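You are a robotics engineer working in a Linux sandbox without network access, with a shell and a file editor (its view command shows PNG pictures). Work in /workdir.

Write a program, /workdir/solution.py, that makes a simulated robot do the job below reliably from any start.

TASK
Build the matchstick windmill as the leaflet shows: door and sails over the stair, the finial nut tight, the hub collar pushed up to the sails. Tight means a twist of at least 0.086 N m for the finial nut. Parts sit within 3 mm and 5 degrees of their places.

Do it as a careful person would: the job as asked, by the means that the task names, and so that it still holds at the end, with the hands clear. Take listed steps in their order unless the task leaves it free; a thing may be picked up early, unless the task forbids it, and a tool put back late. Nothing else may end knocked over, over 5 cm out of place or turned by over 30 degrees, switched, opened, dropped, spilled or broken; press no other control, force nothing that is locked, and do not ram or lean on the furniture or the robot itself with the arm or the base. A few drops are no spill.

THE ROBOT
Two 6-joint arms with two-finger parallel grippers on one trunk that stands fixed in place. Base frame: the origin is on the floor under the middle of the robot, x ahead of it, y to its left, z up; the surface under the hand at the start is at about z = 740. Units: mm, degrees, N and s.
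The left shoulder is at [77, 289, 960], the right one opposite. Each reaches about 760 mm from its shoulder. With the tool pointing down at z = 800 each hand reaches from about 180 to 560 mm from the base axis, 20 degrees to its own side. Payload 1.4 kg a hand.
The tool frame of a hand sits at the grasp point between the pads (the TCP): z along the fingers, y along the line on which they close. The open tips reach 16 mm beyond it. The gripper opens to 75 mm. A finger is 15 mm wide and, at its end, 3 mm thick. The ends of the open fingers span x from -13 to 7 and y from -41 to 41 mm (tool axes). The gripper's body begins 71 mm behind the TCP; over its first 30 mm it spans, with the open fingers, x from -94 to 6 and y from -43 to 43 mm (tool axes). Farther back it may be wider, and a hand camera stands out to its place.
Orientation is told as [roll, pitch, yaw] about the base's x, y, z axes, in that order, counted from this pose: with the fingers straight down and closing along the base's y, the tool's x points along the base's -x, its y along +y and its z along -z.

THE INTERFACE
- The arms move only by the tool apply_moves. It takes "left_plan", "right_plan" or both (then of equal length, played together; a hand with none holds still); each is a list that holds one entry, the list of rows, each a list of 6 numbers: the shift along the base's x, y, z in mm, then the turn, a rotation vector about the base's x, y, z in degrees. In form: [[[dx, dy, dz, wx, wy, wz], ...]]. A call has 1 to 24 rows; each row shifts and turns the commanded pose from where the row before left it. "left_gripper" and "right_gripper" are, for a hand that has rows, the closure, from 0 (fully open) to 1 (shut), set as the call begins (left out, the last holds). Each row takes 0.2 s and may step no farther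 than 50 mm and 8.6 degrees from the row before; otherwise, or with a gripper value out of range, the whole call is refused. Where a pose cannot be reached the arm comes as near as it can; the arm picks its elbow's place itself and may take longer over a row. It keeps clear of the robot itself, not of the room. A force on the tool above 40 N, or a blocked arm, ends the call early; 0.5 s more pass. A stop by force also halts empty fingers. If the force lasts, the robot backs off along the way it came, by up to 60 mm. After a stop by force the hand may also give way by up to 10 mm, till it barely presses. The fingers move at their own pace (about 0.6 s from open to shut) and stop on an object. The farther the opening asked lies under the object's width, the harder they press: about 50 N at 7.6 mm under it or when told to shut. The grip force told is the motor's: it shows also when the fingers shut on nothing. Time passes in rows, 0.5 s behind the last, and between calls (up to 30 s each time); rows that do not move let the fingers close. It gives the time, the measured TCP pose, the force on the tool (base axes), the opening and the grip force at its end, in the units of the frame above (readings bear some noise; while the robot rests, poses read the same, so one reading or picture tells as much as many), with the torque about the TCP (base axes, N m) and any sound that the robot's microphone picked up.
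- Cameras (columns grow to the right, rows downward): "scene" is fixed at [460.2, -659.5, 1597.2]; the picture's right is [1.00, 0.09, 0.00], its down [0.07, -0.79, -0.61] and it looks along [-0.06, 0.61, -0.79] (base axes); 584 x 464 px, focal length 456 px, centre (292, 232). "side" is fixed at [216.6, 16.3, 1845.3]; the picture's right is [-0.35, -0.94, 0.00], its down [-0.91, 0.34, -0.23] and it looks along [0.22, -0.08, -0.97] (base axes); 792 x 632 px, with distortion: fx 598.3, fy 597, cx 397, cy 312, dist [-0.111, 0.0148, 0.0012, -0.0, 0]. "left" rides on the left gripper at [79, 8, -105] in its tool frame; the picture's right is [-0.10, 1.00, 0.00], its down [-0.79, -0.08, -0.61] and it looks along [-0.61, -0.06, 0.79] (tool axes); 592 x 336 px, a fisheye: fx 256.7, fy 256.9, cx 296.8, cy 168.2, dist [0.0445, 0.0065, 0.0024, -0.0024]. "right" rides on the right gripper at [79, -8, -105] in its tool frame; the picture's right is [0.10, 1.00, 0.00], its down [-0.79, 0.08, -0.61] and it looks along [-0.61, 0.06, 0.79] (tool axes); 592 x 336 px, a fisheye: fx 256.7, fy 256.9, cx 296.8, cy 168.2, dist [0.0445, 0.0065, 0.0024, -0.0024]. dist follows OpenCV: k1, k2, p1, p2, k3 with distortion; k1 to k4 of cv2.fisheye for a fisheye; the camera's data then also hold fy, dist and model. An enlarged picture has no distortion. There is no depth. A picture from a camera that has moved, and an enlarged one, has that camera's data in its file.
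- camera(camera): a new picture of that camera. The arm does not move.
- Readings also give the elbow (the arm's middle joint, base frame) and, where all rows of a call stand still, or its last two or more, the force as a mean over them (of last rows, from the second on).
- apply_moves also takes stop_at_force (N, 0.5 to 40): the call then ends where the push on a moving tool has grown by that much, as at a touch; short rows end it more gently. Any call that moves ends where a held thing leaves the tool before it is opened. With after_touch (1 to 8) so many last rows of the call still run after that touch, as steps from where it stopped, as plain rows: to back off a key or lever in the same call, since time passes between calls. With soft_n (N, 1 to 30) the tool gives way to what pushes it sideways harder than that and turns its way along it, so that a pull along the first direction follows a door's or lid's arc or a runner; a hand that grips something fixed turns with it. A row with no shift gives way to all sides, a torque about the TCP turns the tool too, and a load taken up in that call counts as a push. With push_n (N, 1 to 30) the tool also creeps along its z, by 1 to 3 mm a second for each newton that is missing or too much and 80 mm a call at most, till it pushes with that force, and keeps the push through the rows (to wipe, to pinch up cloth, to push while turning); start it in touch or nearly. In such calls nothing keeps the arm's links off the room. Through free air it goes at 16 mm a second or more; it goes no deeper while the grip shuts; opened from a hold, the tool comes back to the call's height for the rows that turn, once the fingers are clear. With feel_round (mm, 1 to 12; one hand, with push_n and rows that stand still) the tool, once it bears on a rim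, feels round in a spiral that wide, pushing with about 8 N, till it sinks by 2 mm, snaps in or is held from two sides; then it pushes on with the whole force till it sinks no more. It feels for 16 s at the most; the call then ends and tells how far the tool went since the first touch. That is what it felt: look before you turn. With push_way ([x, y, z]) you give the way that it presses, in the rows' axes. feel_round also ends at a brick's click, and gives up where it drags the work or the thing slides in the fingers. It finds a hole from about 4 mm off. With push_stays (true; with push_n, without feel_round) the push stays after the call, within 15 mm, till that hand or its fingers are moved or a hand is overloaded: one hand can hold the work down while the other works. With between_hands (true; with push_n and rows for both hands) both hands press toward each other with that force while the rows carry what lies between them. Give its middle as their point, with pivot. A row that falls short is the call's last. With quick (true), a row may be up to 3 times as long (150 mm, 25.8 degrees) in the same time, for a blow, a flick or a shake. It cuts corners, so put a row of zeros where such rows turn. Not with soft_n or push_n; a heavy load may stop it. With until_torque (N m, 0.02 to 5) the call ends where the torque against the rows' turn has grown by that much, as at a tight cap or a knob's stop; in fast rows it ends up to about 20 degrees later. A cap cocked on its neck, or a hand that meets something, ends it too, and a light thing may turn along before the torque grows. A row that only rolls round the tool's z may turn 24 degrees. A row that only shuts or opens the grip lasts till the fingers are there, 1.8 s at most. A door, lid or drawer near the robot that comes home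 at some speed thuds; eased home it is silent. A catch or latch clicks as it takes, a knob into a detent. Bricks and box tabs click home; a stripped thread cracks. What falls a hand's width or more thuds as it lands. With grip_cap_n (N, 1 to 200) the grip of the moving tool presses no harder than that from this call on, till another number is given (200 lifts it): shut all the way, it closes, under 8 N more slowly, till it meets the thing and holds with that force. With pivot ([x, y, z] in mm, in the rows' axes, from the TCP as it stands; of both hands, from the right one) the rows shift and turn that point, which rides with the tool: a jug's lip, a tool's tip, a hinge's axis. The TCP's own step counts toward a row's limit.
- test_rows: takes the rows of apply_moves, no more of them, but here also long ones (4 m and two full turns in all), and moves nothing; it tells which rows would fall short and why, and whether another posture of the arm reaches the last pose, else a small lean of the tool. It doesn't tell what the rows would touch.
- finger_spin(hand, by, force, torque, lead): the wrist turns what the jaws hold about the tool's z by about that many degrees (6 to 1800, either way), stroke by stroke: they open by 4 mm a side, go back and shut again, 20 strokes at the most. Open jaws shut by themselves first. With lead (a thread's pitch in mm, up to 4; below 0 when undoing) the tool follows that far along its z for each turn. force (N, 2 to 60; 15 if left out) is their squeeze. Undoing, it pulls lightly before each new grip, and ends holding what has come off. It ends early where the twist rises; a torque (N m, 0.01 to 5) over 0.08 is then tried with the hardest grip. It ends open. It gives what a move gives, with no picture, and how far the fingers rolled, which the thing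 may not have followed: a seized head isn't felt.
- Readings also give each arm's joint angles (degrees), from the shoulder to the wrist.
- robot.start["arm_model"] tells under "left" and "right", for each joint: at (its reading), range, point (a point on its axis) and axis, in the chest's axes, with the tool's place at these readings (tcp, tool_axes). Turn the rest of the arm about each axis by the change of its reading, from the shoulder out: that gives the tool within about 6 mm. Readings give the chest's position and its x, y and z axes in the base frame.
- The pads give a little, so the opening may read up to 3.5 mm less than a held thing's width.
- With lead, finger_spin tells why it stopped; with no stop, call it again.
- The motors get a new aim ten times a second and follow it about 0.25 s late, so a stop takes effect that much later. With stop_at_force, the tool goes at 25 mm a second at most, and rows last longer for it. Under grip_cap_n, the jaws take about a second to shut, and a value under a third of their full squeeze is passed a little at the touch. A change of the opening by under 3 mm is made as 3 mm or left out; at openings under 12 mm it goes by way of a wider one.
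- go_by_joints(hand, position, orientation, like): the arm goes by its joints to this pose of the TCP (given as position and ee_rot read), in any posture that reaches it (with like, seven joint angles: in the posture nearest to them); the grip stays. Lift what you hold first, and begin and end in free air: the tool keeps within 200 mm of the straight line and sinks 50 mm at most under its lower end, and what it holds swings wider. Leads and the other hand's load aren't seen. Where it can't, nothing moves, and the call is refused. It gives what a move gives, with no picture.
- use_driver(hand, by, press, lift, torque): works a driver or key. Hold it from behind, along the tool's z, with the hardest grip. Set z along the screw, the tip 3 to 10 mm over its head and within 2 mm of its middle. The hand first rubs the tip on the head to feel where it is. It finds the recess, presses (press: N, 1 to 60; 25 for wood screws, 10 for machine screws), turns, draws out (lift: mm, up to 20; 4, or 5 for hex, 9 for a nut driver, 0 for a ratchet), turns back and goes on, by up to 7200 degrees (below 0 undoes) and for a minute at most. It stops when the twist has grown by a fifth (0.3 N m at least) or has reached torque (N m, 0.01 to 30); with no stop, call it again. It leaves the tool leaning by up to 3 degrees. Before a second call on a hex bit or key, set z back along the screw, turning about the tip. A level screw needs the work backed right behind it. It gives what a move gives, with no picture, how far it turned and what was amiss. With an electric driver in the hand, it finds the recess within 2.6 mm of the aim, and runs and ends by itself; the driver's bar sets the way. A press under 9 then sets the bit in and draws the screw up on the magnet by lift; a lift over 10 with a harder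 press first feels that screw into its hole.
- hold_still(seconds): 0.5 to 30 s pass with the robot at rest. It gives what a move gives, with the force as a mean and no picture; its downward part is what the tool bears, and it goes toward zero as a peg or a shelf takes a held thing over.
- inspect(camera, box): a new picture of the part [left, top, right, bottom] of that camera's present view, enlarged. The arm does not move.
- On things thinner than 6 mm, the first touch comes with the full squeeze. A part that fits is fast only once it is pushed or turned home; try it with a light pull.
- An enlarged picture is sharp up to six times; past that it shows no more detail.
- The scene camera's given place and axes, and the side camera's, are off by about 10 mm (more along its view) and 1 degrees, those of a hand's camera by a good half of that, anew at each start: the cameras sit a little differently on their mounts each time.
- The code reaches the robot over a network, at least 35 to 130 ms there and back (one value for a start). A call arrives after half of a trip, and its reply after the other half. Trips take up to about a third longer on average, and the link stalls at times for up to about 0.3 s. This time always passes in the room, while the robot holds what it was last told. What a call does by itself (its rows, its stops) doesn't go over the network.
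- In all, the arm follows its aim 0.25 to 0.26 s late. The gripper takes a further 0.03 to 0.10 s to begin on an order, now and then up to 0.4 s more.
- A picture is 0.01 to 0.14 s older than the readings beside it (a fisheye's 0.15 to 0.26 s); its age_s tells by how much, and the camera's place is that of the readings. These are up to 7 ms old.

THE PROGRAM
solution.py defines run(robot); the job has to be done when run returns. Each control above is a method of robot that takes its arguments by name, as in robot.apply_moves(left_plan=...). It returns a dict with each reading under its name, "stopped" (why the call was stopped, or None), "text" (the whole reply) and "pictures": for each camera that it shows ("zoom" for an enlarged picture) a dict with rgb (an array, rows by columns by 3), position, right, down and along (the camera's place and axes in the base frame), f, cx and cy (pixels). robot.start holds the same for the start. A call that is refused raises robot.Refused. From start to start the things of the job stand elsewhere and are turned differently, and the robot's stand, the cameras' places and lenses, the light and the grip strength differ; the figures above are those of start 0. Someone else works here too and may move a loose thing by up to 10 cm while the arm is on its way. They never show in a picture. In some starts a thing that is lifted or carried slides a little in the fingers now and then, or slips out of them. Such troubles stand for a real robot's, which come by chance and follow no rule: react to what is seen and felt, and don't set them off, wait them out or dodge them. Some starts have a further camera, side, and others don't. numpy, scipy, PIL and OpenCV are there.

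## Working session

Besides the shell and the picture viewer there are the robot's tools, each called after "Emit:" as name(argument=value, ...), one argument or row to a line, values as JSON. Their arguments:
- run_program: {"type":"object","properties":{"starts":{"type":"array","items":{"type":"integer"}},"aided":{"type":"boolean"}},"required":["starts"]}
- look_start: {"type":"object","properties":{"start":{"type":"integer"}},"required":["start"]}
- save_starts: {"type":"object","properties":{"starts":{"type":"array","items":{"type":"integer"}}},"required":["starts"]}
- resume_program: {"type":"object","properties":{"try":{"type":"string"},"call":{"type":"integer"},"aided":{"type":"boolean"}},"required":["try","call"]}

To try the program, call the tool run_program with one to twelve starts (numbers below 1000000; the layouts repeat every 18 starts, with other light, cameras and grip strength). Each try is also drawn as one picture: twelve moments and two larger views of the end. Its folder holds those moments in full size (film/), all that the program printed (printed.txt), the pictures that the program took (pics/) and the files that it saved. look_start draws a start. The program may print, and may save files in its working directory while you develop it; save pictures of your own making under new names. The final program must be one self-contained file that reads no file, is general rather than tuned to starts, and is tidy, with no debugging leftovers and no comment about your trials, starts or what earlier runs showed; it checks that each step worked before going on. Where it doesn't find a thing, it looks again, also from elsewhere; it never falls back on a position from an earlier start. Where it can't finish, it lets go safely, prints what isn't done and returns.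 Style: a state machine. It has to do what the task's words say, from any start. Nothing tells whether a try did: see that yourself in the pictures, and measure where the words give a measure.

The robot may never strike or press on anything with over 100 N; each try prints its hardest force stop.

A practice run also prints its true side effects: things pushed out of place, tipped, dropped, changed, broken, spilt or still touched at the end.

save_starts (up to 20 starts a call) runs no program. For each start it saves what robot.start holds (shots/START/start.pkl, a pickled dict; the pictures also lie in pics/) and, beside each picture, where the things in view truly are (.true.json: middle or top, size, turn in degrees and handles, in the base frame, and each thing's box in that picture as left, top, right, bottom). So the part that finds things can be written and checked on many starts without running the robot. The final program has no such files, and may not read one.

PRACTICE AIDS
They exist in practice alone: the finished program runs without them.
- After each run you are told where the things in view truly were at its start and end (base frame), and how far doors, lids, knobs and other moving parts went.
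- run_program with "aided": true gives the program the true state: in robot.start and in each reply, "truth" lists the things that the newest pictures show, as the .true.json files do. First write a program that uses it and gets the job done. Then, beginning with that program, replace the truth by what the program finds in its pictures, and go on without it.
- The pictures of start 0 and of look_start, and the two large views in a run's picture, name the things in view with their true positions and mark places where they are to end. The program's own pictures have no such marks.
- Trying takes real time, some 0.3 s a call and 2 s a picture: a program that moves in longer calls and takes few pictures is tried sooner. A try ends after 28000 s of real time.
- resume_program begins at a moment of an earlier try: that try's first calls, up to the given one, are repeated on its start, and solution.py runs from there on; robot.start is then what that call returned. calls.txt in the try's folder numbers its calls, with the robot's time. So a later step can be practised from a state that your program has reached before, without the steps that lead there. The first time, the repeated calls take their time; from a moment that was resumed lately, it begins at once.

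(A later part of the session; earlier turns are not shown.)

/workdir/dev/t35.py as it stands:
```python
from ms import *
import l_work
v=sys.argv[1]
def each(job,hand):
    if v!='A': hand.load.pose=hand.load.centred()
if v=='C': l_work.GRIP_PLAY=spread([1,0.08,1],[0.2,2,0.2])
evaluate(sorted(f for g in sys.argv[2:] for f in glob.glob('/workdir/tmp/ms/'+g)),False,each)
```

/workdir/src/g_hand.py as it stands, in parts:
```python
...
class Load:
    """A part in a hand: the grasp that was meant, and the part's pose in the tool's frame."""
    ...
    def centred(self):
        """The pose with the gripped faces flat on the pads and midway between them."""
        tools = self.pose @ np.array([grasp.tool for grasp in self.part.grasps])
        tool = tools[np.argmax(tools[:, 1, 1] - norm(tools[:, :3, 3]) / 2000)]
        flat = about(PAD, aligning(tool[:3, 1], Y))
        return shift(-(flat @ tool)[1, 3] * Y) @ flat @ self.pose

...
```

```bash
cd /workdir
cat src/j_plan.py
```

```text
from i_parts import *

# ----------------------------------------------------------------------------
# Planning: with which hand and grasp a part gets to its seat, if need be by way of the mat
# ----------------------------------------------------------------------------

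BACK_OFF = 42.0         # how far along the fingers a hand stands off before and after a grasp
REGRASP_COST = 14.0
NEIGHBOURHOOD = 60.0    # how near another part has to be to hinder a grasp
HANDY_DISTANCE = 400.0  # how far ahead of the robot a part is easiest to take


class Move:
    """One carry of a part: the hand, the grasp, its opening at both ends, and the part's pose there."""

    def __init__(self, part, hand, grasp, openings, source, target, final):
        self.part, self.hand, self.grasp = part, hand, grasp
        self.source, self.target, self.final = source, target, final
        self.pick_opening, self.leave_opening = openings


class Place:
    """A pose at which a part may be taken or left, the motions made there, and how much less it is liked."""

    def __init__(self, at, motions=(shift(LIFT / 2 * Z), shift(LIFT * Z)), cost=0.0, seat=False, askew=False,
                 grasps=True):
        self.pose, self.motions, self.cost = at, np.array(motions), cost
        self.seat, self.askew, self.grasps = seat, askew, grasps


class Planner:
    """Weighs every grasp of a part, by either hand, at the places where it may be taken or left."""

    def __init__(self, scene, part, unheeded=()):
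        self.scene, self.part, self.unheeded = scene, part, [part, *unheeded]
        self.holder = next((hand for hand in scene.hands if hand.load), None)
        self.grasps = list(part.grasps)
        if self.holder:
            load = self.holder.load
            self.grasps.append(Grasp(inv(load.pose), load.grasp.width, 0, load.grasp.openings))
        self.tools = np.array([grasp.tool for grasp in self.grasps])
        self.costs = np.array([grasp.cost for grasp in self.grasps], float)
        self.checked, self.cost, self.legs = {}, np.inf, []

    def reach_costs(self, place):
        """By hand and grasp, the cost of the arm's posture at the part, in the motions, and backed off."""
        tools = place.pose @ self.tools
        usable = np.flatnonzero((tools[:, 2, 2] < 0.45) & place.grasps)
        tools, costs = tools[usable], np.full((2, len(tools)), np.inf)
        if not len(usable):
            return costs
        ends = np.stack([tools, tools @ shift(0, 0, -BACK_OFF)] + [motion @ tools for motion in place.motions[1:]])
        joints = np.stack([hand.model.joints(ends, rounds=0) for hand in self.scene.hands], -3)
        least, stretch = slack(joints).min(0), np.maximum(90 - joints[0, ..., 2] / DEG, 0)
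        flatness = np.maximum(np.arccos(np.clip(-tools[:, 2, 2], -1, 1)) / DEG - 45, 0)
        cost = (np.maximum(20 - least, 0) / 7) ** 2 + (flatness / 25) ** 2 + (stretch / (12 if place.seat else 20)) ** 2
        for h, hand in enumerate(self.scene.hands):
            free = np.flatnonzero(least[h] > 5)
            free = free[body_room(hand.side, joints[:, h, free]).min(0) > 2] if len(free) else free
            costs[h, usable[free]] = cost[h, free] + place.cost
        return costs

    def room(self, hand, grasp, place):
        """The cost of what stands round a grasp, and the opening to come or go with."""
        tool, best = place.pose @ grasp.tool, (np.inf, None)
        needed = -1.0 if self.holder and grasp is self.grasps[-1] else 1.2
        options = dict(without=self.unheeded, enough=8, brush=5, flare=0.06 * place.seat)
        ways = np.array([tool @ shift(0, 0, -back) for back in (0, 12, 26, BACK_OFF)])
        shut = self.scene.room(hand, np.array([tool, *(place.motions @ tool)]), grasp.width, **options).min()
        for opening in grasp.openings if shut > needed else ():
            least = min(shut, self.scene.room(hand, ways, opening, **options).min())
            if place.askew:
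                balls = gripper_balls(opening)
                least = min(least, clearance(apply(ways, balls[:, :3]), balls[:, 3], [self.part], 8).min())
            cost = (8 - least) ** 2 / 10 + (16 - min(opening - grasp.width, 16)) / 4
            if least > needed and cost < best[0]:
                best = cost, opening
            if least > min(4, shut - 0.1) or least < -6:
                break
        return best

    def sources(self):
        """The part's pose, and those into which the closing fingers would turn it."""
        part = self.part
        lift = part.lift(part.pose)[:3, 3]
        places = [Place(part.pose, (shift(lift / 2), shift(lift)))]
        if part.pose[2, 3] < MAT_HEIGHT + 30 and not part.in_holder and not part.is_at_seat(part.pose):
            places += [Place(about(part.centre, turn(Z, angle * DEG)) @ part.pose, cost=abs(angle) / 2.5, askew=True)
                       for angle in (-20, -10, 10, 20)]
            thin = np.array([grasp.width < 8 for grasp in self.grasps])
            hinge = np.cross(Z, (part.pose @ self.tools[thin.argmax()])[:3, 1])
            places += [Place(about(part.centre, turn(unit(hinge), angle * DEG)) @ part.pose, cost=abs(angle) / 1.5,
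                             askew=True, grasps=thin) for angle in (-12, 12) if thin.any() and norm(hinge) > 0.9]
        return places

    def goals(self):
        part = self.part
        motions = [part.goal(share * (part.depth + HOVER)) @ inv(part.goal()) for share in (0.5, 1)]
        if part.twist:
            motions += [about(part.goal()[:3, 3], turn(Z, share * part.twist)) for share in (0.5, 1)]
        return [Place(part.goal() @ s, motions, seat=True) for s in part.symmetries]

    def free_points(self):
        """Points on the mat with room for the part, spread over the board and thickest where both hands reach."""
        part, board = self.part, self.scene.board
        half = BOARD_SIZE / 2 - min(part.shape.radius, 45) - 8
        points = apply(board.pose, [(x, y, 0) for x in np.linspace(-half[0], half[0], 9)
                                    for y in np.linspace(-half[1], half[1], 31)])
        column = points[:, None] + np.outer([5, 25, 50], Z)
        room = clearance(column, np.zeros(3), self.scene.obstacles([part]), 130) - part.shape.radius
        wanted, chosen = self.scene.next_part(), []
        if wanted is not part and wanted.pose is not None:
            room = np.minimum(room, norm(points - wanted.centre) - wanted.shape.radius - part.shape.radius - NEIGHBOURHOOD)
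        for k in np.argsort(norm((points[:, :2] - [HANDY_DISTANCE, 0]) / [10, 16]) - np.minimum(room, 30)):
            if room[k] > 6 and all(norm(points[k] - other) > 60 + abs(other[1]) / 8 for other in chosen):
                chosen.append(points[k])
        return chosen[:13]

    def clear_of_floor(self, rest):
        """By grasp, whether the hand keeps off a plane on which the part rests."""
        tools, lowest = rest @ self.tools, np.zeros(len(self.tools))
        openings = np.array([grasp.openings[-1] for grasp in self.grasps])
        for opening in set(openings):
            balls, own = gripper_balls(opening), openings == opening
            lowest[own] = (apply(tools[own], balls[:, :3])[..., 2] - balls[:, 3]).min(1)
        return lowest > -3.5

    def spots(self, usable):
        """Places where the part could be left on the mat for another grasp, if it comes by a usable one."""
        part, points, spots = self.part, self.free_points(), []
        for rest, tilt in part.rests:
            sides = {tuple((rest @ s)[2, :3].round(2) + 0): rest @ s for s in part.symmetries}
            sides = sorted(((side, self.clear_of_floor(side)) for side in sides.values()),
                           key=lambda option: -(option[1] & usable).sum())
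            for k, (side, clear) in enumerate(sides[:2] if tilt > part.least_tilt else ()):
                if k == 0 or (clear & usable).any():
                    spots += [Place(pose(turn(Z, yaw * DEG), point) @ side, grasps=clear,
                                    cost=(max(20 - tilt / DEG, 0) / 6) ** 2)
                              for point in points for yaw in range(0, 360, 30)]
        return spots

    def to_seat(self):
        """The first move of the cheapest way to the seat."""
        return self.plan([Place(None)] if self.holder else self.sources(), self.goals(), 3)

    def to_mat(self):
        """The move that takes the part to a free place on the mat."""
        usable = (np.arange(len(self.tools)) == len(self.part.grasps)) | (self.holder is None)
        return self.plan([Place(None)] if self.holder else self.sources(), self.spots(usable), 0)

    def cost_of(self, way):
        with contextlib.suppress(NoWay):
            way(self)
        return self.cost

    def hindrance(self):
        """A loose part nearby that is worth moving aside before this one is taken, or None."""
        scene, part = self.scene, self.part
        near = [other for other in scene.parts if other is not part and not other.built and other.pose is not None
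                and norm(other.centre - part.centre) < part.shape.radius + other.shape.radius + NEIGHBOURHOOD]
        best, least = None, self.cost_of(Planner.to_seat) - REGRASP_COST if near else 0
        for other in near:
            cost = Planner(scene, part, [other]).cost_of(Planner.to_seat) if least > 4 else np.inf
            if cost < least:
                cost += Planner(scene, other).cost_of(Planner.to_mat) / 2
            if cost < least:
                best, least = other, cost
        return best

    def in_place(self, motions):
        """A grasp by which the part can be given some motions where it is."""
        place = Place(self.part.pose, motions)
        return self.plan([place], [place], 0)

    def plan(self, sources, goals, regrasps):
        hands, places = self.scene.hands, sources + goals
        table = np.array([np.full((2, len(self.tools)), np.inf) if place.pose is None else self.reach_costs(place)
                          for place in places])
        if self.holder:
            table[0, hands.index(self.holder), -1] = 0
            self.checked[0, hands.index(self.holder), len(self.tools) - 1] = None
        for hand, grasp in self.part.shunned:
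            alike = norm(gaps(self.tools, grasp.tool[None]) * [1, 1, 1, 40, 40, 40]) < 12
            table[:, hands.index(hand), alike] += 3

        def check(k, h, g):
            """Adds the cost of the room round a grasp, once; tells whether that was new."""
            if (k, h, g) in self.checked:
                return False
            cost, self.checked[k, h, g] = self.room(hands[h], self.grasps[g], places[k])
            table[k, h, g] += cost
            return cost > 0

        for allowed in sorted({0, regrasps}):
            if allowed:
                for k, h, g in zip(*np.nonzero(np.isfinite(table[:1]))):
                    check(k, h, g)
                spots = self.spots(np.isfinite(table[0]).any(0))
                table, places = np.array([*table, *map(self.reach_costs, spots)]), places + spots
            while True:
                self.cost, self.legs = self.cheapest(table, len(sources), len(sources + goals), allowed)
                if not any([check(k, h, g) for ends, h, g in self.legs for k in ends]):
                    break
            if self.cost < REGRASP_COST + 6:
                break
        if not self.legs:
            raise NoWay(f"no hand can take the {self.part.name} to its place")
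        (first, last), h, g = self.legs[0]
        return Move(self.part, hands[h], self.grasps[g], (self.checked[first, h, g], self.checked[last, h, g]),
                    places[first].pose, places[last].pose, places[last].seat)

    def cheapest(self, table, goals, spots, regrasps):
        """The least cost from a source to a goal, and the carries: their two places, hand and grasp.

        The table's rows are sources, from goals on goals, and from spots on spots.
        """
        flat = table.reshape(len(table), -1)
        live = np.flatnonzero(np.isfinite(flat[goals:]).any(0))
        flat, own = flat[:, live], np.tile(self.costs, table.shape[1])[live]
        onward = np.full(len(table), np.inf)
        onward[goals:spots], stages = 0, []
        for _ in range(regrasps + 1 if len(live) else 0):
            ends = (flat + onward[:, None]).argmin(0)
            totals = flat + (flat[ends, np.arange(len(ends))] + onward[ends] + own)
            stages.append((ends, totals.argmin(1)))
            onward[spots:] = totals[spots:].min(1) + REGRASP_COST
        if not stages or not np.isfinite(totals[:goals].min()):
            return np.inf, []
        legs, place = [], totals[:goals].min(1).argmin()
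        for ends, choices in stages[::-1]:
            choice = choices[place]
            legs.append(((place, ends[choice]), *divmod(live[choice], len(self.costs))))
            place = ends[choice]
            if place < spots:
                break
        return totals[:goals].min(), legs
```

```bash
cd /workdir && sed -n 1,238p src/h_scene.py; cat src/f_space.py | sed -n 1,102p
```

```text
from g_hand import *

# ----------------------------------------------------------------------------
# The scene: what stands where, and how the hands get round it
# ----------------------------------------------------------------------------

MAT_HEIGHT = 752.0
NEW_POSTURE = 12.0      # how many degrees the joints may turn before a camera's place has to be found anew
GROUND_ON_BOARD = shift(15, 0, 0)
TOWER_ON_GROUND = np.array([10.0, 0.0, 12.0])
MAT_COLOUR = np.array(SHADES[MAT][1]) / np.mean(SHADES[MAT][1])


def surroundings_solids():
    """Room to keep out of, from the board's middle: the leaflet behind it, the tools to its right."""
    leaflet = [(x + 0.35 * (z + 12), y, z) for x in (180, 500) for y in (-285, 230) for z in (-12, 330)]
    return [(np.array(leaflet, float), OTHER), box((48, 174), (-690, -478), (-12, 10), OTHER),
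            box((-185, 35), (-700, -535), (-12, 110), OTHER)]


class Scene:
    """Both hands and all that is known to stand on the table."""

    def __init__(self, robot):
        self.robot = robot
        self.hands = [Hand(robot, name) for name in SIDES]
        self.board = Body(Shape(board_solids(), 8), shift(450, 100, MAT_HEIGHT))
        self.ground = Body(Shape(ground_solids(), 3), None)
        self.ground.built = True
        self.holders = Body(Shape(holder_solids(), 4), None)
        self.surroundings = Body(Shape(surroundings_solids(), 200), None)
        self.unseen = Body(Shape([box(700, 1400, (-12, 140), OTHER)], 200), None)
        self.keep_out = [self.surroundings, self.unseen]
        self.set_board(self.board.pose)
        self.parts = []

    def set_board(self, at):
        self.board.pose = self.holders.pose = self.surroundings.pose = self.unseen.pose = at
        self.ground.pose = at @ GROUND_ON_BOARD

    def standing(self, without=()):
        """The bodies that are known and not in a hand."""
        held = [hand.load.part for hand in self.hands if hand.load]
        parts = [part for part in self.parts if part.pose is not None and part not in held]
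        return [body for body in [self.board, self.ground, self.holders] + parts if body not in without]

    def presumed(self, without=()):
        """Parts that are not seen in their holders or on their seats, but might be there."""
        parts = [part for part in self.parts if part not in without]
        return ([Body(p.shape, self.board.pose @ p.holder) for p in parts if p.holder is not None and not p.in_holder]
                + [Body(p.shape, p.goal()) for p in parts if p.pose is None and p.handled and p.guide.built])

    def obstacles(self, without=()):
        return self.standing([self.board, *without]) + self.presumed(without)

    def next_part(self):
        return next((part for part in self.parts if not part.built), None)

    def built_on(self, body):
        return [part for part in self.parts if part.built and part.parent is body]

    def move(self, body, at):
        """Notes a new pose of the ground or a part; what is built on it goes along."""
        for part in self.built_on(body) if body.pose is not None else ():
            self.move(part, at @ inv(body.pose) @ part.pose)
        body.pose = at

    def twist(self, angle):
        """A turn about the tower's axis."""
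        return about(apply(self.ground.pose, TOWER_ON_GROUND), turn(Z, angle))

    def lean(self, push, height):
        """The tilt of the tower that shifts what is at a height by a level push."""
        foot = apply(self.ground.pose, TOWER_ON_GROUND) + 25 * unit(push)
        return about(foot, expm(np.cross(Z, push) / (height - foot[2])))

    def other(self, hand):
        return self.hands[self.hands[0] is hand]

    # Getting about

    def room(self, hand, tools, opening=None, carried=None, without=(), enough=25.0, brush=0.0, flare=0.0):
        """How far the arm keeps from everything at some tool poses.

        The tips may come nearer the mat by brush; the fingers count as thicker by flare for each mm behind their tips.
        """
        opening = hand.opening if opening is None else opening
        balls = gripper_balls(opening)
        balls[:, 3] += flare * np.clip(8 - balls[:, 2], 0, 70)
        if carried is not None:
            balls = np.vstack([balls, carried])
        centres, radii = link_balls(hand.side, tools)
        centres = np.concatenate([centres, apply(tools, balls[:, :3])], 1)
        tips = np.r_[0 * radii, (balls[:, 2] > 5) * brush]
        radii = np.r_[radii, balls[:, 3]]
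        return np.min([clearance(centres, radii, self.obstacles(without) + self.keep_out, enough),
                       clearance(centres, radii - tips, [self.board], enough),
                       body_room(hand.side, hand.model.joints(tools, rounds=0), opening)], 0)

    def arm_balls(self, hand, tools):
        balls = np.vstack([BODY_BALLS[[0, 3, 12, 15, 16, 18, -1]] + [0, 0, 0, 10], (-10, 0, -20, 55)])
        centres, radii = link_balls(hand.side, tools)
        return np.concatenate([centres, apply(tools, balls[:, :3])], -2), np.r_[radii, balls[:, 3]]

    def room_between_arms(self, hand, tools, other_tool=None):
        other = self.other(hand)
        theirs, their_radii = self.arm_balls(other, other.tool if other_tool is None else other_tool)
        ours, radii = self.arm_balls(hand, tools)
        return (norm(ours[:, :, None] - theirs) - radii[:, None] - their_radii).min((1, 2))

    def route(self, hand, goal, opening):
        """Corners, in joint readings, of a way to a pose that keeps clear of everything."""
        start, end = hand.q, hand.model.joints(goal)
        carried = shape_balls(hand.load.part.shape, hand.load.pose) if hand.load else None

        def room_at(qs):
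            tools = hand.model.true(np.array(qs))
            return np.minimum(self.room(hand, tools, opening, carried), self.room_between_arms(hand, tools))

        end_rooms = room_at([start, end])

        def free(a, b, margin):
            qs = np.vstack([a, joint_line(hand.side, a, b, min(margin + 4, 16))])
            away = [norm(forward(hand.side, qs)[:, :3, 3] - forward(hand.side, q)[:3, 3]) for q in (start, end)]
            needed = np.minimum(margin, np.minimum(*(r - 1.5 + 0.1 * d for r, d in zip(end_rooms, away))))
            return (room_at(qs[::4]) > needed[::4]).all() and (room_at(qs) > needed).all()

        def raised(tool, up, back):
            inward = unit((shoulder(hand.side) - tool[:3, 3]) * [1, 1, 0])
            q = hand.model.joints(shift(up * Z + back * inward) @ tool)
            return np.clip(q, LOWEST + np.radians([4, 4, 18, 4, 4, 4]), HIGHEST - 4 * DEG)

        detours = [(0, 0), (30, 0), (60, 20), (0, 60), (110, 30), (50, 110), (170, 60), (130, 150), (240, 130)]
        rest = hand.model.joints(self.rest_pose(hand))
        for margin in (20, 10, 4):
            if free(start, end, margin):
                return [end]
            outs, ins = ([(norm(d), q) for d in detours for q in [raised(tool, *d) if any(d) else own]
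                          if free(own, q, margin)] for tool, own in ((hand.tool, start), (goal, end)))
            for (_, a), (_, b) in sorted(itertools.product(outs, ins), key=lambda p: p[0][0] + p[1][0]):
                if free(a, b, margin):
                    return [a, b, end]
            a, b = (next((q for _, q in ways if free(q, rest, margin)), None) for ways in (outs, ins))
            if a is not None and b is not None:
                return [a, rest, b, end]
        raise NoWay(f"the {hand.name} arm finds no free way")

    def travel(self, hand, goal, opening=None):
        """Takes a hand to a pose through free air, slowing toward the end; its fingers may be set on the way."""
        path = [hand.q]
        for corner in self.route(hand, goal, opening):
            if norm(corner - path[-1]) > 1e-6:
                path.extend(joint_line(hand.side, path[-1], corner, 26 if hand.load else 36))
        if opening is not None:
            hand.grip(opening)
        if len(path) > 1:
            hand.follow(path[1:-1] + [path[-1] + share * (path[-2] - path[-1]) for share in (0.4, 0.12, 0)])
        if not hand.in_step:
            hand.reset()

    def try_travel(self, hand, goal):
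        """Travels to a pose if it is within reach and free; tells whether it was."""
        if slack(hand.model.joints(goal)) > 3 and min(self.room(hand, goal[None])[0],
                                                      self.room_between_arms(hand, goal[None])[0]) > 10:
            with contextlib.suppress(NoWay):
                self.travel(hand, goal)
                return True
        return False

    def rest_pose(self, hand):
        return pose(tool_axes(hand.side * 25 * DEG, 10 * DEG), (235, hand.side * 400, 1010))

    def park(self, hand):
        if norm(gap(hand.tool, self.rest_pose(hand))[:3]) > 30:
            self.travel(hand, self.rest_pose(hand))

    def aimed(self, hand, point, distance, rot, off_axis=20.0):
        """The tool pose with axes rot that shows a point, from a distance, beside the fingers."""
        sight = hand.mount[:3, :3] @ [0, -np.sin(off_axis * DEG), np.cos(off_axis * DEG)]
        return pose(rot, point - (rot @ (distance * sight + hand.mount[:3, 3])[..., None])[..., 0])

    def viewpoints(self, hand, point, distances):
        """Tool poses within reach that show a point, and the camera's lines of sight."""
        heading, lean, roll, distance = np.stack(np.meshgrid(
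            np.radians(np.arange(-75, 76, 15)), np.radians(np.arange(0, 61, 15)), np.radians([-60, -30, 0, 30, 60]),
            distances)).reshape(4, -1)
        tools = self.aimed(hand, point, distance[:, None], tool_axes(hand.bearing(point) + heading, lean, roll))
        q = hand.model.joints(tools, rounds=0)
        tools = tools[(slack(q) > 8) & (body_room(hand.side, q) > 22) & (tools[:, 2, 3] > MAT_HEIGHT + 60)]
        return tools, point - (tools @ hand.mount)[:, :3, 3]

    def go_to_best(self, hand, tools, costs, points, subjects=()):
        """Takes a hand to the cheapest of some viewpoints that is free, where hiding some points costs more."""
        joints = hand.model.joints(tools, rounds=0)
        costs = costs + norm(joints - hand.q) / 8
        order = np.argsort(costs)
        order = order[self.room_between_arms(hand, tools[order]) > 35][:400]
        screens, ranked = self.standing([self.board, *subjects]) + self.other(hand).outline(), []
        for batch in np.split(order, range(20, len(order), 20)) if len(order) else ():
            if len(ranked) > 5 and costs[batch[0]] > min(ranked)[0]:
                break
            for k in batch[self.room(hand, tools[batch]) > 22]:
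                eye = (tools[k] @ hand.mount)[:3, 3]
                depth = cast(eye, unit(points - eye), screens + hand.arm(joints[k])[:3])[0]
                ranked.append((costs[k] + 6 * np.mean(depth < norm(points - eye) - 3), k))
        for _, k in sorted(ranked)[:12]:
            with contextlib.suppress(NoWay):
                return self.travel(hand, tools[k])
        raise NoWay(f"the {hand.name} hand finds no place to look from")

    def look_along(self, hand, point, radius, sight, distance=380):
        """Takes a view of a patch of the table, as nearly as may be along a line of sight."""
        tools, sights = self.viewpoints(hand, point, (distance, distance + 50))
        ring = point + 0.8 * radius * turn(Z, np.arange(8) * 45 * DEG)[:, 0]
        costs = 4 * norm(unit(sights) - unit(sight)) + norm(sights) / 300
        self.go_to_best(hand, tools, costs, np.vstack([point, ring]), [self.ground, self.holders])
        return self.look(hand, point, radius)

    def face(self, hand, points, subjects, distances, aside):
        """Puts a hand where its camera sees some points from the front, by an angle toward its own side."""
        tools, sights = self.viewpoints(hand, points.mean(0), distances)
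        wanted = turn(Z, -hand.side * aside) @ (0.87, 0, -0.5)
        self.go_to_best(hand, tools, 4 * norm(unit(sights) - wanted) + norm(sights) / 300, points, subjects)

    def watch(self, hand, points, subjects, sweep=()):
        """Puts a hand where its camera sees some points across the line of sight of the other hand's.

        It keeps clear of the poses through which the other hand is going to sweep.
        """
        other, middle = self.other(hand), points.mean(0)
        theirs = unit(middle - (other.tool @ other.mount)[:3, 3])
        tools, sights = self.viewpoints(hand, middle, (230, 290, 360))
        costs = (unit(sights) @ theirs) ** 2 * 3 + norm(sights) / 300 + (unit(sights)[:, 2] + 0.42) ** 2 * 8
        for tool in sweep:
            clear = self.room_between_arms(hand, tools, tool) > 35
            tools, costs = tools[clear], costs[clear]
        self.go_to_best(hand, tools, costs, points, subjects)

from e_vision import *

# ----------------------------------------------------------------------------
# Free space: the arm as a set of balls, and how far they keep from bodies
# ----------------------------------------------------------------------------


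def finger_points():
    """Points on the finger that closes toward -y, as it stands when shut."""
    zs, backs, inners, outers = np.array(FINGER[::-1]).T
    points = []
    for z in (16, 13, 10, 6, 2, -3, -9, -16, -24, -33, -45, -60):
        back, inner, outer = (np.interp(z, zs, a) for a in (backs, inners, outers))
        count = int((6 - back) / (4.5 if z > -10 else 8 if z > -30 else 14)) + 2
        points += [(x, y, z) for x in np.linspace(back, 6, count) for y in (inner, outer)]
    points += [(6, np.interp(z, zs, inners), z) for z in (-12, -20, -28, -37, -41, -50, -55)]
    return np.array(points)


FINGER_POINTS = finger_points()
# x, y, z and radius, in the tool's frame, of the gripper's body and of the camera on its rod.
BODY_BALLS = np.array([(x, y, -84, 18) for x in (-82, -57, -32, -6) for y in (-32, -11, 11, 32)]
                      + [(-44, 0, z, 35) for z in (-115, -140, -165)]
                      + [(x, 0, -115, 10) for x in (0, 16, 32, 48, 64)]
                      + [(86, y, -114, 17) for y in (-8, 8)], float)
# The same for the links behind the gripper, by the number of the link.
LINK_BALLS = {1: np.array([(0, 0, z, 45) for z in (130, 200, 264)], float),
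              2: np.array([(x, 0, 55, 42) for x in (50, 100, 150, 200, 245)], float),
              3: np.array([(30, 0, 20, 38), (74, 0, 0, 36), (74, 0, 60, 44)], float)}
BEAM_MIDDLE, BEAM_SIZE = np.array([30.0, 0, 820]), np.array([272.0, 848, 64])
MAST_PLACE, MAST_RADIUS = np.array([-40.0, 0]), 36.0
# The beam that bears the arms, and the links by their numbers, as far as they may block a camera's view.
BEAM = Shape([box(*BEAM_SIZE + 14, BLACK)], 200)
LINK_SHAPES = {0: Shape([stack(8, [(-110, 96), (30, 96)], BLACK)], 200),
               1: Shape([stack(8, [(-30, 76), (300, 76)], BLACK)], 200),
               2: Shape([box((-45, 285), 86, (-30, 100), BLACK)], 200),
               3: Shape([box((0, 120), 90, (-40, 105), BLACK)], 200),
               6: Shape([box((0, 104), 44, (-135, -95), BLACK)], 200)}


def gripper_balls(opening):
    """The gripper in the tool's frame."""
    finger = np.vstack([np.c_[FINGER_POINTS, np.zeros(len(FINGER_POINTS))],
                        [(x, 13, -68, 13) for x in (-86, -64, -42, -20, -2)]]) + [0, opening / 2, 0, 0]
    return np.vstack([finger, finger * [1, -1, 1, 1], BODY_BALLS])


def shape_balls(shape, at):
    """A carried shape, as points along its edges."""
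    points = np.vstack([shape.corners, shape.edge_points[::3]])
    points = points[np.unique(np.round(points / 3), axis=0, return_index=True)[1]]
    return np.c_[apply(at, points), np.zeros(len(points))]


def link_balls(side, tools):
    """Centres and radii of the arm behind the gripper, for a stack of tool poses."""
    frames = links(side, inverse(side, tools))
    return (np.concatenate([apply(frames[k], balls[:, :3]) for k, balls in LINK_BALLS.items()], -2),
            np.concatenate([balls[:, 3] for balls in LINK_BALLS.values()]))


def body_room(side, q, opening=0.0):
    """How far a hand keeps from the beam that bears the arms, from the mast on it and from its own upper arm."""
    frames = links(side, q)
    fingers = [(x, sign * (opening / 2 + y), z, 19) for x, y, z in ((-28, 7, -10), (-64, 22, -46)) for sign in (-1, 1)]
    balls = np.vstack([BODY_BALLS[[0, 3, 12, 15, 16, 18, -2, -1]], [(0, y, -70, 14) for y in (-50, 50)], fingers])
    centres = np.concatenate([apply(frames[6], balls[:, :3]), apply(frames[3], LINK_BALLS[3][:, :3])], -2)
    radii = np.r_[balls[:, 3], LINK_BALLS[3][:, 3]]
    beam = norm(np.maximum(np.abs(centres - BEAM_MIDDLE) - BEAM_SIZE / 2, 0))
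    mast = norm(centres[..., :2] - MAST_PLACE) - MAST_RADIUS
    arm = norm(centres[..., None, :] - apply(frames[1], np.outer([-50, 0, 50, 100, 150], Z))[..., None, :, :])
    return (np.min([beam, mast, arm.min(-1) - 40], 0) - radii).min(-1)


def clearance(centres, radii, bodies, enough=25.0):
    """For each of a stack of sets of balls, their least distance from the bodies, up to enough."""
    least = np.full(len(centres), float(enough))
    low, high = (centres - radii[:, None]).min(1) - enough, (centres + radii[:, None]).max(1) + enough
    for body in bodies:
        shape, corners = body.shape, apply(body.pose, body.shape.corners)
        sets = np.flatnonzero(((low < corners.max(0)) & (high > corners.min(0))).all(1))
        local = (centres[sets] - body.pose[:3, 3]) @ body.pose[:3, :3]
        outside = (np.abs(local - shape.centre) - (shape.high - shape.centre)).max(-1)
        which, ball = np.nonzero(outside < radii + least[sets, None])
        if len(which):
            np.minimum.at(least, sets[which], shape.distance(local[which, ball]) - radii[ball])
    return least


def straight(start, end, step=4.0):
    """Poses along the straight way from one pose to another, without the first."""
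    way = gap(start, end)
    count = int(np.ceil(max(norm(way[:3]) / step, norm(way[3:]) / DEG / step * 2.5, 1)))
    return np.array([moved(start, way * k / count) for k in range(1, count + 1)])


def joint_line(side, start, end, step):
    """Joint angles from start to end, without the first, about step mm and step / 6 degrees apart."""
    tools = forward(side, np.linspace(start, end, 7))
    ways = gaps(tools[:-1], tools[1:])
    longest = max(norm(ways[:, :3]).max(), norm(ways[:, 3:]).max() / DEG * 6) * 6
    return np.linspace(start, end, int(longest / step) + 2)[1:]
```

```bash
cd /workdir && export OMP_NUM_THREADS=1 OPENBLAS_NUM_THREADS=1 && for s in 40 42; do grep -E "== (present|let_go)" runs/041_start$s/log.txt | grep -vE "shaft|sail|collar" | awk -v s=$s '$3=="present"{p=$1} $3=="let_go"{print "041_start" s, p, $1}'; done > tmp/col.txt; wc -l tmp/col.txt; cat tmp/col.txt | SRC=/workdir/tmp/src_041 xargs -P2 -L1 python3 dev/ms.py collect 2>&1 | grep -v ended | tail; P='041*_stai* 041*_door* 041*_wide* 041*_gall* 041*_medi* 041*_narr* 041*_head* 041*_roof* 041*_fini* 041*_tail*'; set -f; (python3 dev/t35.py A $P > tmp/A.txt &  python3 dev/t35.py B $P > tmp/B.txt; wait); python3 - <<'E'
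import re,collections,numpy as np
D=collections.OrderedDict()
for a,b in zip(open('/workdir/tmp/A.txt'),open('/workdir/tmp/B.txt')):
    if '!!' in a or '!!' in b: print(a.strip(),b.strip()); continue
    n=a.split()[0]; f=lambda s: np.array(re.findall(r'-?\d+\.\d+',s.split(' ',1)[1]),float)
    D.setdefault(n[5:7]+n[12:],[]).append((f(a),f(b),'*' in a))
np.set_printoptions(precision=2,suppress=True,linewidth=200)
for k,v in D.items():
    A,B=np.array([x[0] for x in v]),np.array([x[1] for x in v]); ins=np.array([x[2] for x in v])&(A[:,2]<-2)
    print(k,len(v),'slipA',A[-1,[7,9,11]],'slipB',B[-1,[7,9,11]],'maxdiff',np.abs(A-B)[:,:3].max(0),'share %.2f %.2f'%(A[:,12].mean(),B[:,12].mean()),'in A',A[ins,:2].mean(0) if ins.any() else '','B',B[ins,:2].mean(0) if ins.any() else '')
E
```

```text
20 tmp/col.txt
diverged at 178 apply_moves inspect
diverged at 369 apply_moves inspect
diverged at 572 apply_moves inspect
diverged at 163 apply_moves inspect
diverged at 353 apply_moves inspect
diverged at 389 apply_moves inspect
diverged at 632 apply_moves inspect
start40_0177_wide !! start40_0177_wide !!
start40_0368_fini !! start40_0368_fini !!
start40_0571_tail !! start40_0571_tail !!
start42_0162_wide !! start42_0162_wide !!
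start42_0352_roof !! start42_0352_roof !!
start42_0388_fini !! start42_0388_fini !!
start42_0631_tail !! start42_0631_tail !!
40_stai 3 slipA [ 0.3 -0.  -0.3] slipB [ 0.2  0.  -0.1] maxdiff [0.  0.1 0. ] share 0.70 0.71 in A [-0.6  0.6] B [-0.6  0.5]
40_door 4 slipA [ 0.3 -0.6 -0.8] slipB [ 0.1 -0.4 -0.4] maxdiff [0.  0.3 0.1] share 0.67 0.67 in A [-0.3  0.2] B [-0.3  0. ]
40_wide 2 slipA [ 0.1 -0.4  0.3] slipB [ 0.1 -0.2  0.2] maxdiff [0.  0.1 0.1] share 0.74 0.73 in A  B Traceback (most recent call last):
  File "<stdin>", line 9, in <module>
IndexError: index 2 is out of bounds for axis 1 with size 0
```

```bash
cd /workdir && python3 - <<'E'
import re,collections,numpy as np
D=collections.OrderedDict()
for a,b in zip(open('/workdir/tmp/A.txt'),open('/workdir/tmp/B.txt')):
    if '!!' in a or '!!' in b or '[' not in a: continue
    n=a.split()[0]; f=lambda s: np.array(re.findall(r'-?\d+\.\d+',s.split(' ',1)[1]),float)
    D.setdefault(n[5:7]+n[12:],[]).append((f(a),f(b),'*' in a))
np.set_printoptions(precision=1,suppress=True,linewidth=200)
for k,v in D.items():
    A,B=np.array([x[0] for x in v]),np.array([x[1] for x in v]); ins=np.array([x[2] for x in v])&(A[:,2]<-2)
    print(k,len(v),'slipA',A[-1,[7,9,11]],'slipB',B[-1,[7,9,11]],'maxdiff',np.abs(A-B)[:,:3].max(0),'share %.2f %.2f'%(A[:,12].mean(),B[:,12].mean()),'in A',A[ins,:2].mean(0) if ins.any() else '','B',B[ins,:2].mean(0) if ins.any() else '')
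E
grep -v "\[" tmp/A.txt | grep -v '!!' | head -3
```

```text
40_stai 3 slipA [ 0.3 -0.  -0.3] slipB [ 0.2  0.  -0.1] maxdiff [0.  0.1 0. ] share 0.70 0.71 in A [-0.6  0.6] B [-0.6  0.5]
40_door 4 slipA [ 0.3 -0.6 -0.8] slipB [ 0.1 -0.4 -0.4] maxdiff [0.  0.3 0.1] share 0.67 0.67 in A [-0.3  0.2] B [-0.3  0. ]
40_wide 2 slipA [ 0.1 -0.4  0.3] slipB [ 0.1 -0.2  0.2] maxdiff [0.  0.1 0.1] share 0.74 0.73 in A  B 
40_gall 4 slipA [ 0.6  0.6 -0.1] slipB [ 0.4  0.5 -0.1] maxdiff [0.1 0.1 0. ] share 0.61 0.61 in A [ 0.1 -0.1] B [ 0.  -0.1]
40_medi 4 slipA [ 0.8 -0.1  0.4] slipB [0.7 0.2 0.4] maxdiff [0.1 0.1 0. ] share 0.87 0.86 in A [-0.1  0.2] B [-0.2  0.3]
40_narr 4 slipA [0.3 0.5 0.6] slipB [0.3 0.5 0.5] maxdiff [0.  0.1 0.1] share 0.83 0.83 in A [-0.3  0.5] B [-0.3  0.5]
40_head 4 slipA [0.  0.3 0.2] slipB [0.1 0.1 0.1] maxdiff [0.  0.1 0.1] share 0.80 0.80 in A [-0.2 -0.2] B [-0.2 -0.2]
40_roof 4 slipA [-0.   0.1  0.1] slipB [-0.   0.2 -0. ] maxdiff [0.  0.  0.1] share 0.98 0.98 in A [-0.8 -0.9] B [-0.8 -0.9]
40_fini 1 slipA [ 0.  -0.1  0.5] slipB [ 0.  -0.1  0.3] maxdiff [0. 0. 0.] share 0.71 0.73 in A  B 
40_tail 1 slipA [-0.4  0.8 -0.3] slipB [-0.1  0.5 -0.9] maxdiff [0.1 0.1 0. ] share 0.69 0.62 in A  B 
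42_stai 4 slipA [ 0.3 -0.4 -0.4] slipB [ 0.1 -0.1 -0.1] maxdiff [0.  0.3 0.1] share 0.73 0.74 in A [-0.8  0.3] B [-0.8  0.1]
42_door 6 slipA [ 0.1 -0.1 -0. ] slipB [ 0.1 -0.   0. ] maxdiff [0.1 0.1 0.1] share 0.73 0.72 in A [-0.6  0.1] B [-0.6  0.1]
42_wide 1 slipA [-0.1 -0.2  0.1] slipB [-0.1 -0.2  0.1] maxdiff [0.  0.1 0. ] share 0.82 0.82 in A  B 
42_gall 4 slipA [0.5 0.2 0.3] slipB [ 0.3 -0.   0.2] maxdiff [0.2 0.2 0.2] share 0.56 0.57 in A [0.2 0.3] B [0.1 0.1]
42_medi 4 slipA [-0.  -0.1  0.3] slipB [-0.  -0.   0.2] maxdiff [0.1 0.  0. ] share 0.74 0.74 in A [-0.2  0.2] B [-0.2  0.2]
42_narr 6 slipA [ 0.2 -0.3 -0.9] slipB [ 0.2 -0.  -0.6] maxdiff [0.2 0.2 0.1] share 0.76 0.74 in A [0.  0.1] B [ 0. -0.]
42_head 4 slipA [0.1 0.5 0.1] slipB [0.1 0.5 0.1] maxdiff [0. 0. 0.] share 0.70 0.69 in A [-0.3  0.8] B [-0.3  0.8]
42_roof 1 slipA [-0.3 -0.3  0.1] slipB [-0.3 -0.3  0.2] maxdiff [0. 0. 0.] share 0.96 0.96 in A  B 
42_fini 1 slipA [ 0.1 -0.1  0.2] slipB [0.1 0.  0.1] maxdiff [0. 0. 0.] share 0.80 0.80 in A  B 
42_tail 1 slipA [ 0.5 -1.   0.3] slipB [ 0.4 -0.5  0.3] maxdiff [0.  0.2 0.1] share 0.74 0.73 in A  B 
diverged at 178 apply_moves inspect
diverged at 369 apply_moves inspect
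diverged at 572 apply_moves inspect
```

```bash
cd /workdir && export OMP_NUM_THREADS=1 OPENBLAS_NUM_THREADS=1 && cat src/m_screw.py && cat dev/ed.py dev/plans.sh
```

```text
from l_work import *

# ----------------------------------------------------------------------------
# The finial nut, and the twist that tightening it leaves in the tower
# ----------------------------------------------------------------------------

TIGHT = 0.17            # the torque at which the hand stops, in N m, well over what is asked
NUT_WIDTH, NUT_OPENING = 17.8, 36.0
MILL_DOUBT = spread([2, 2, 0.7], [1, 1, 4])


def nut_tool(base, heading, lean):
    """The tool's poses that grip the upright nut from some headings."""
    rot = tool_axes(heading, lean)
    return pose(rot, base + 2 * turn(Z, heading)[..., 0] + (3 + 6 * np.sin(lean)) * Z - FINGER[0][0] * rot[..., 2])


class Screwer(Fitter):
    """Also screws the nut on."""

    def start_thread(self, hand):
        """Turns the held nut, which rests on its screw, into the thread."""
        nut = hand.load.part
        for _ in range(3):
            at = hand.tool @ hand.load.pose
            upright = aligning(at[:3, 2], nut.parent.pose[:3, 2]) @ at[:3, :3]
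            tool = pose(upright, nut.goal(min(nut.miss(at)[0], 6.5) - 2)[:3, 3]) @ inv(hand.load.pose)
            turns = [about(nut.goal()[:3, 3], turn(Z, a)) for a in np.linspace(0, nut.twist / 3, 9)[1:]]
            hand.follow(hand.joints_along(np.array(turns) @ tool))
        nut.pose = hand.tool @ hand.load.pose

    def stroke(self, nut):
        """The hand, lean and headings for the longest stroke that the arms can make round the nut."""
        headings, options = np.radians(np.arange(170, -171, -4.0)), []
        for hand, lean in itertools.product(self.scene.hands, np.radians([25, 32, 40, 48, 56])):
            tools = nut_tool(nut.pose[:3, 3], headings, lean)
            q = hand.model.joints(tools, rounds=0)
            free = (slack(q) > 8) & (q[:, 2] > 55 * DEG)
            if free.any():
                free[free] = self.scene.room(hand, tools[free], NUT_OPENING, without=[nut], enough=8) > 0
            for run in np.split(np.arange(len(free)), np.flatnonzero(np.diff(free)) + 1):
                if free[run[0]] and len(run) > 5:
                    spare = max(len(run) - 27, 0)
                    run = run[spare // 2:][:27]
                    stretch = max(85 - q[run, 2].mean() / DEG, 0)
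                    options.append((len(run) - abs(lean / DEG - 36) / 4 - stretch / 4, hand, lean, headings[run]))
        if not options:
            raise NoWay("no hand can turn the finial nut")
        return max(options, key=lambda option: option[0])[1:]

    def watch_nut(self, watcher, nut):
        """Follows the nut and the mill from the watching camera; tells how far the nut has yet to go."""
        views = [self.scene.look(watcher, nut.parent.pose[:3, 3] + 25 * Z, 75)]
        fits = self.fit_joint(nut, nut.pose, views, 4)
        if min(fits[nut].share, fits[nut.parent].share) < 0.35:
            raise Trouble("the finial nut is not seen on its screw")
        self.take_over(nut, fits)
        self.scene.adopt([watcher], views)
        short = nut.miss(nut.pose)[0]
        nut.pose = nut.goal(short)
        return short

    def twist(self, hand, nut, lean, headings, force, torque):
        """One stroke; tells whether the nut withstood the torque."""
        self.close_on(hand, nut, NUT_WIDTH, force)
        try:
            hand.follow(hand.joints_along(nut_tool(nut.pose[:3, 3], headings[1:], lean)), until_torque=torque)
            withstood = False
        except Stopped as stop:
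            withstood = "torque" in str(stop)
            hand.reset()
        note('stroke', force, withstood, hand.reply[f"{hand.name}_moment"])  #dev
        hand.grip(NUT_OPENING)
        reached = np.arctan2(hand.tool[1, 2], hand.tool[0, 2])
        back = np.linspace(reached, headings[0], int(abs(headings[0] - reached) / (7 * DEG)) + 2)[1:]
        hand.follow(hand.joints_along(nut_tool(nut.pose[:3, 3], back, lean)))
        return withstood

    def screw_down(self, nut):
        """Turns the nut down its thread, stroke by stroke, and tightens it."""
        scene, (hand, lean, headings) = self.scene, self.stroke(nut)
        watcher, first = scene.other(hand), nut_tool(nut.pose[:3, 3], headings[0], lean)
        note('strokes', hand.name, lean / DEG, headings[0] / DEG, headings[-1] / DEG)  #dev
        scene.park(watcher)
        scene.travel(hand, first @ shift(0, 0, -30), NUT_OPENING)
        sweep = nut_tool(nut.pose[:3, 3], headings[::4], lean)
        scene.watch(watcher, apply(nut.pose, nut.skin.samples[:12]), [nut], sweep)
        scene.look(hand, nut.centre, 60)
        shorts = [self.watch_nut(watcher, nut)]
        hand.glide(nut_tool(nut.pose[:3, 3], headings[0], lean), 4)
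        while True:
            withstood = any(self.twist(hand, nut, lean, headings, 12, 0.1) for _ in range(3))
            shorts.append(self.watch_nut(watcher, nut))
            note('nut', shorts[-1], withstood)  #dev
            if shorts[-1] < 1 and withstood:
                break
            if len(shorts) > 6 and shorts[-1] > shorts[-7] - 0.8:
                raise Trouble("the finial nut does not run down its thread")
        held = [False]
        while not all(held[-2:]):
            if len(held) > 8:
                raise Trouble("the finial nut does not get tight")
            held.append(self.twist(hand, nut, lean, headings, GRIP_FORCE, TIGHT))
        hand.back_off(30)

    # The whole mill

    def find_again(self, part, views):
        """Looks for a built part where it was, and else within the play of its seat."""
        guesses, fits = [part.pose] + [self.scene.twist(angle * DEG) @ part.goal() for angle in (0, -5, 5)], []
        for at in guesses:
            fits.append(fit_shape(part.shape, at, MILL_DOUBT, views, self.scene.standing([part]), 4))
            if fits[0].share > 0.7 or fits[0].expected < 15:
                break
        best = max(fits, key=lambda fit: fit.share + 0.05 * (fit is fits[0]))
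        part.pose = best.pose if best.share > 0.35 else part.pose

    def survey_mill(self, hands, strained=False):
        """Fits all built parts from where some hands are; gives the parts that are not seen in their places."""
        scene, built = self.scene, [part for part in self.scene.parts if part.built]
        top = max(part.centre[2] + part.shape.radius for part in built)
        middle = np.r_[scene.ground.pose[:2, 3], (top + MAT_HEIGHT) / 2]
        views = [scene.look(hand, middle, (top - MAT_HEIGHT) / 2 + 25, strained and hand is hands[0]) for hand in hands]
        for part in built:
            self.find_again(part, views)
        fits = fit_together([Guess(part.shape, part.pose, MILL_DOUBT) for part in built], views, scene.standing(built), 2.5)
        note('mill', built, fits, views)  #dev
        for part, fit in zip(built, fits):
            if fit.share > 0.3:
                part.pose = fit.pose
        if not strained:
            scene.adopt(hands, views)
        return [part for part, fit in zip(built, fits) if fit.share <= 0.3 and fit.expected > 15]

    def face_mill(self):
        """Puts both cameras where they see the whole mill."""
        scene, built = self.scene, [part for part in self.scene.parts if part.built]
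        points = np.array([part.centre for part in built] + [scene.ground.pose[:3, 3]])
        for hand in scene.hands:
            scene.park(hand)
        for hand in scene.hands:
            scene.face(hand, points, built, (300, 360, 420), self.finder.random.uniform(42, 58) * DEG)

    def next_twist(self, tower, tolerance=1.1):
        """The turn of the tower's top that takes its lowest part that is turned too far toward its place."""
        yaws = np.array([gap(part.place(), part.pose)[5] for part in tower])
        note('yaws', yaws / DEG)  #dev
        wrong = np.abs(yaws) > np.radians([2.2 + tolerance] * (len(tower) - 1) + [tolerance])
        return -yaws[wrong.argmax()] if wrong.any() else 0.0

    def straighten(self, tower, handle):
        """Turns the tower's parts back into line. Each joint has some play, and the upper ones give first."""
        scene = self.scene
        axis, yaw = tower[-1].pose[:3, 3], gap(tower[-1].place(), tower[-1].pose)[5]
        motions = [about(axis, turn(Z, -share * yaw - beyond * np.sign(yaw) * DEG))
                   for share, beyond in ((0.5, 0), (1, 0), (1, min(abs(yaw) / DEG, 10)))]
        move = Planner(scene, handle).in_place(motions)
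        hand, watcher = move.hand, scene.other(move.hand)
        scene.park(watcher)
        scene.travel(hand, handle.pose @ move.grasp.tool @ shift(0, 0, -BACK_OFF), move.pick_opening)
        scene.watch(watcher, np.array([part.centre for part in tower]), tower,
                    [motion @ handle.pose @ move.grasp.tool for motion in motions])
        self.survey_mill([hand, watcher])
        self.reach_in(hand, handle.pose @ move.grasp.tool)
        self.close_on(hand, handle, move.grasp.width, 12)
        held = inv(hand.tool) @ handle.pose
        for _ in range(14):
            angle = np.clip(self.next_twist(tower), -7 * DEG, 7 * DEG)
            if not angle:
                break
            hand.glide(about(axis, turn(Z, angle)) @ pose(handle.pose[:3, :3], axis + handle.seat[:3, 3]) @ inv(held), 3)
            scene.move(tower[-1], about(axis, turn(Z, angle)) @ tower[-1].pose)
            self.survey_mill([hand, watcher], strained=True)
        hand.grip(move.leave_opening)
        hand.back_off(BACK_OFF)
        self.survey_mill([hand, watcher])
def path(f): return '/workdir/'+f if '.' in f else '/workdir/src/'+f+'.py'
def sub(f,a,b,c=1):
    f=path(f); s=open(f).read(); assert a in s,(f,a[:60]); open(f,'w').write(s.replace(a,b,c))
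def between(f,a,b,new):
    f=path(f); s=open(f).read(); i=s.index(a); j=s.index(b,i+1) if b else len(s); open(f,'w').write(s[:i]+new+s[j:])
export OMP_NUM_THREADS=1 OPENBLAS_NUM_THREADS=1; cd /workdir
python3 dev/t11.py 0 2 3 4 5 6 9 12 14 > tmp/o1.txt 2>&1 & python3 dev/t11.py 1 7 8 10 11 13 15 16 17 > tmp/o2.txt 2>&1; wait; tail -q -n +3 tmp/o1.txt tmp/o2.txt | sort -n
```

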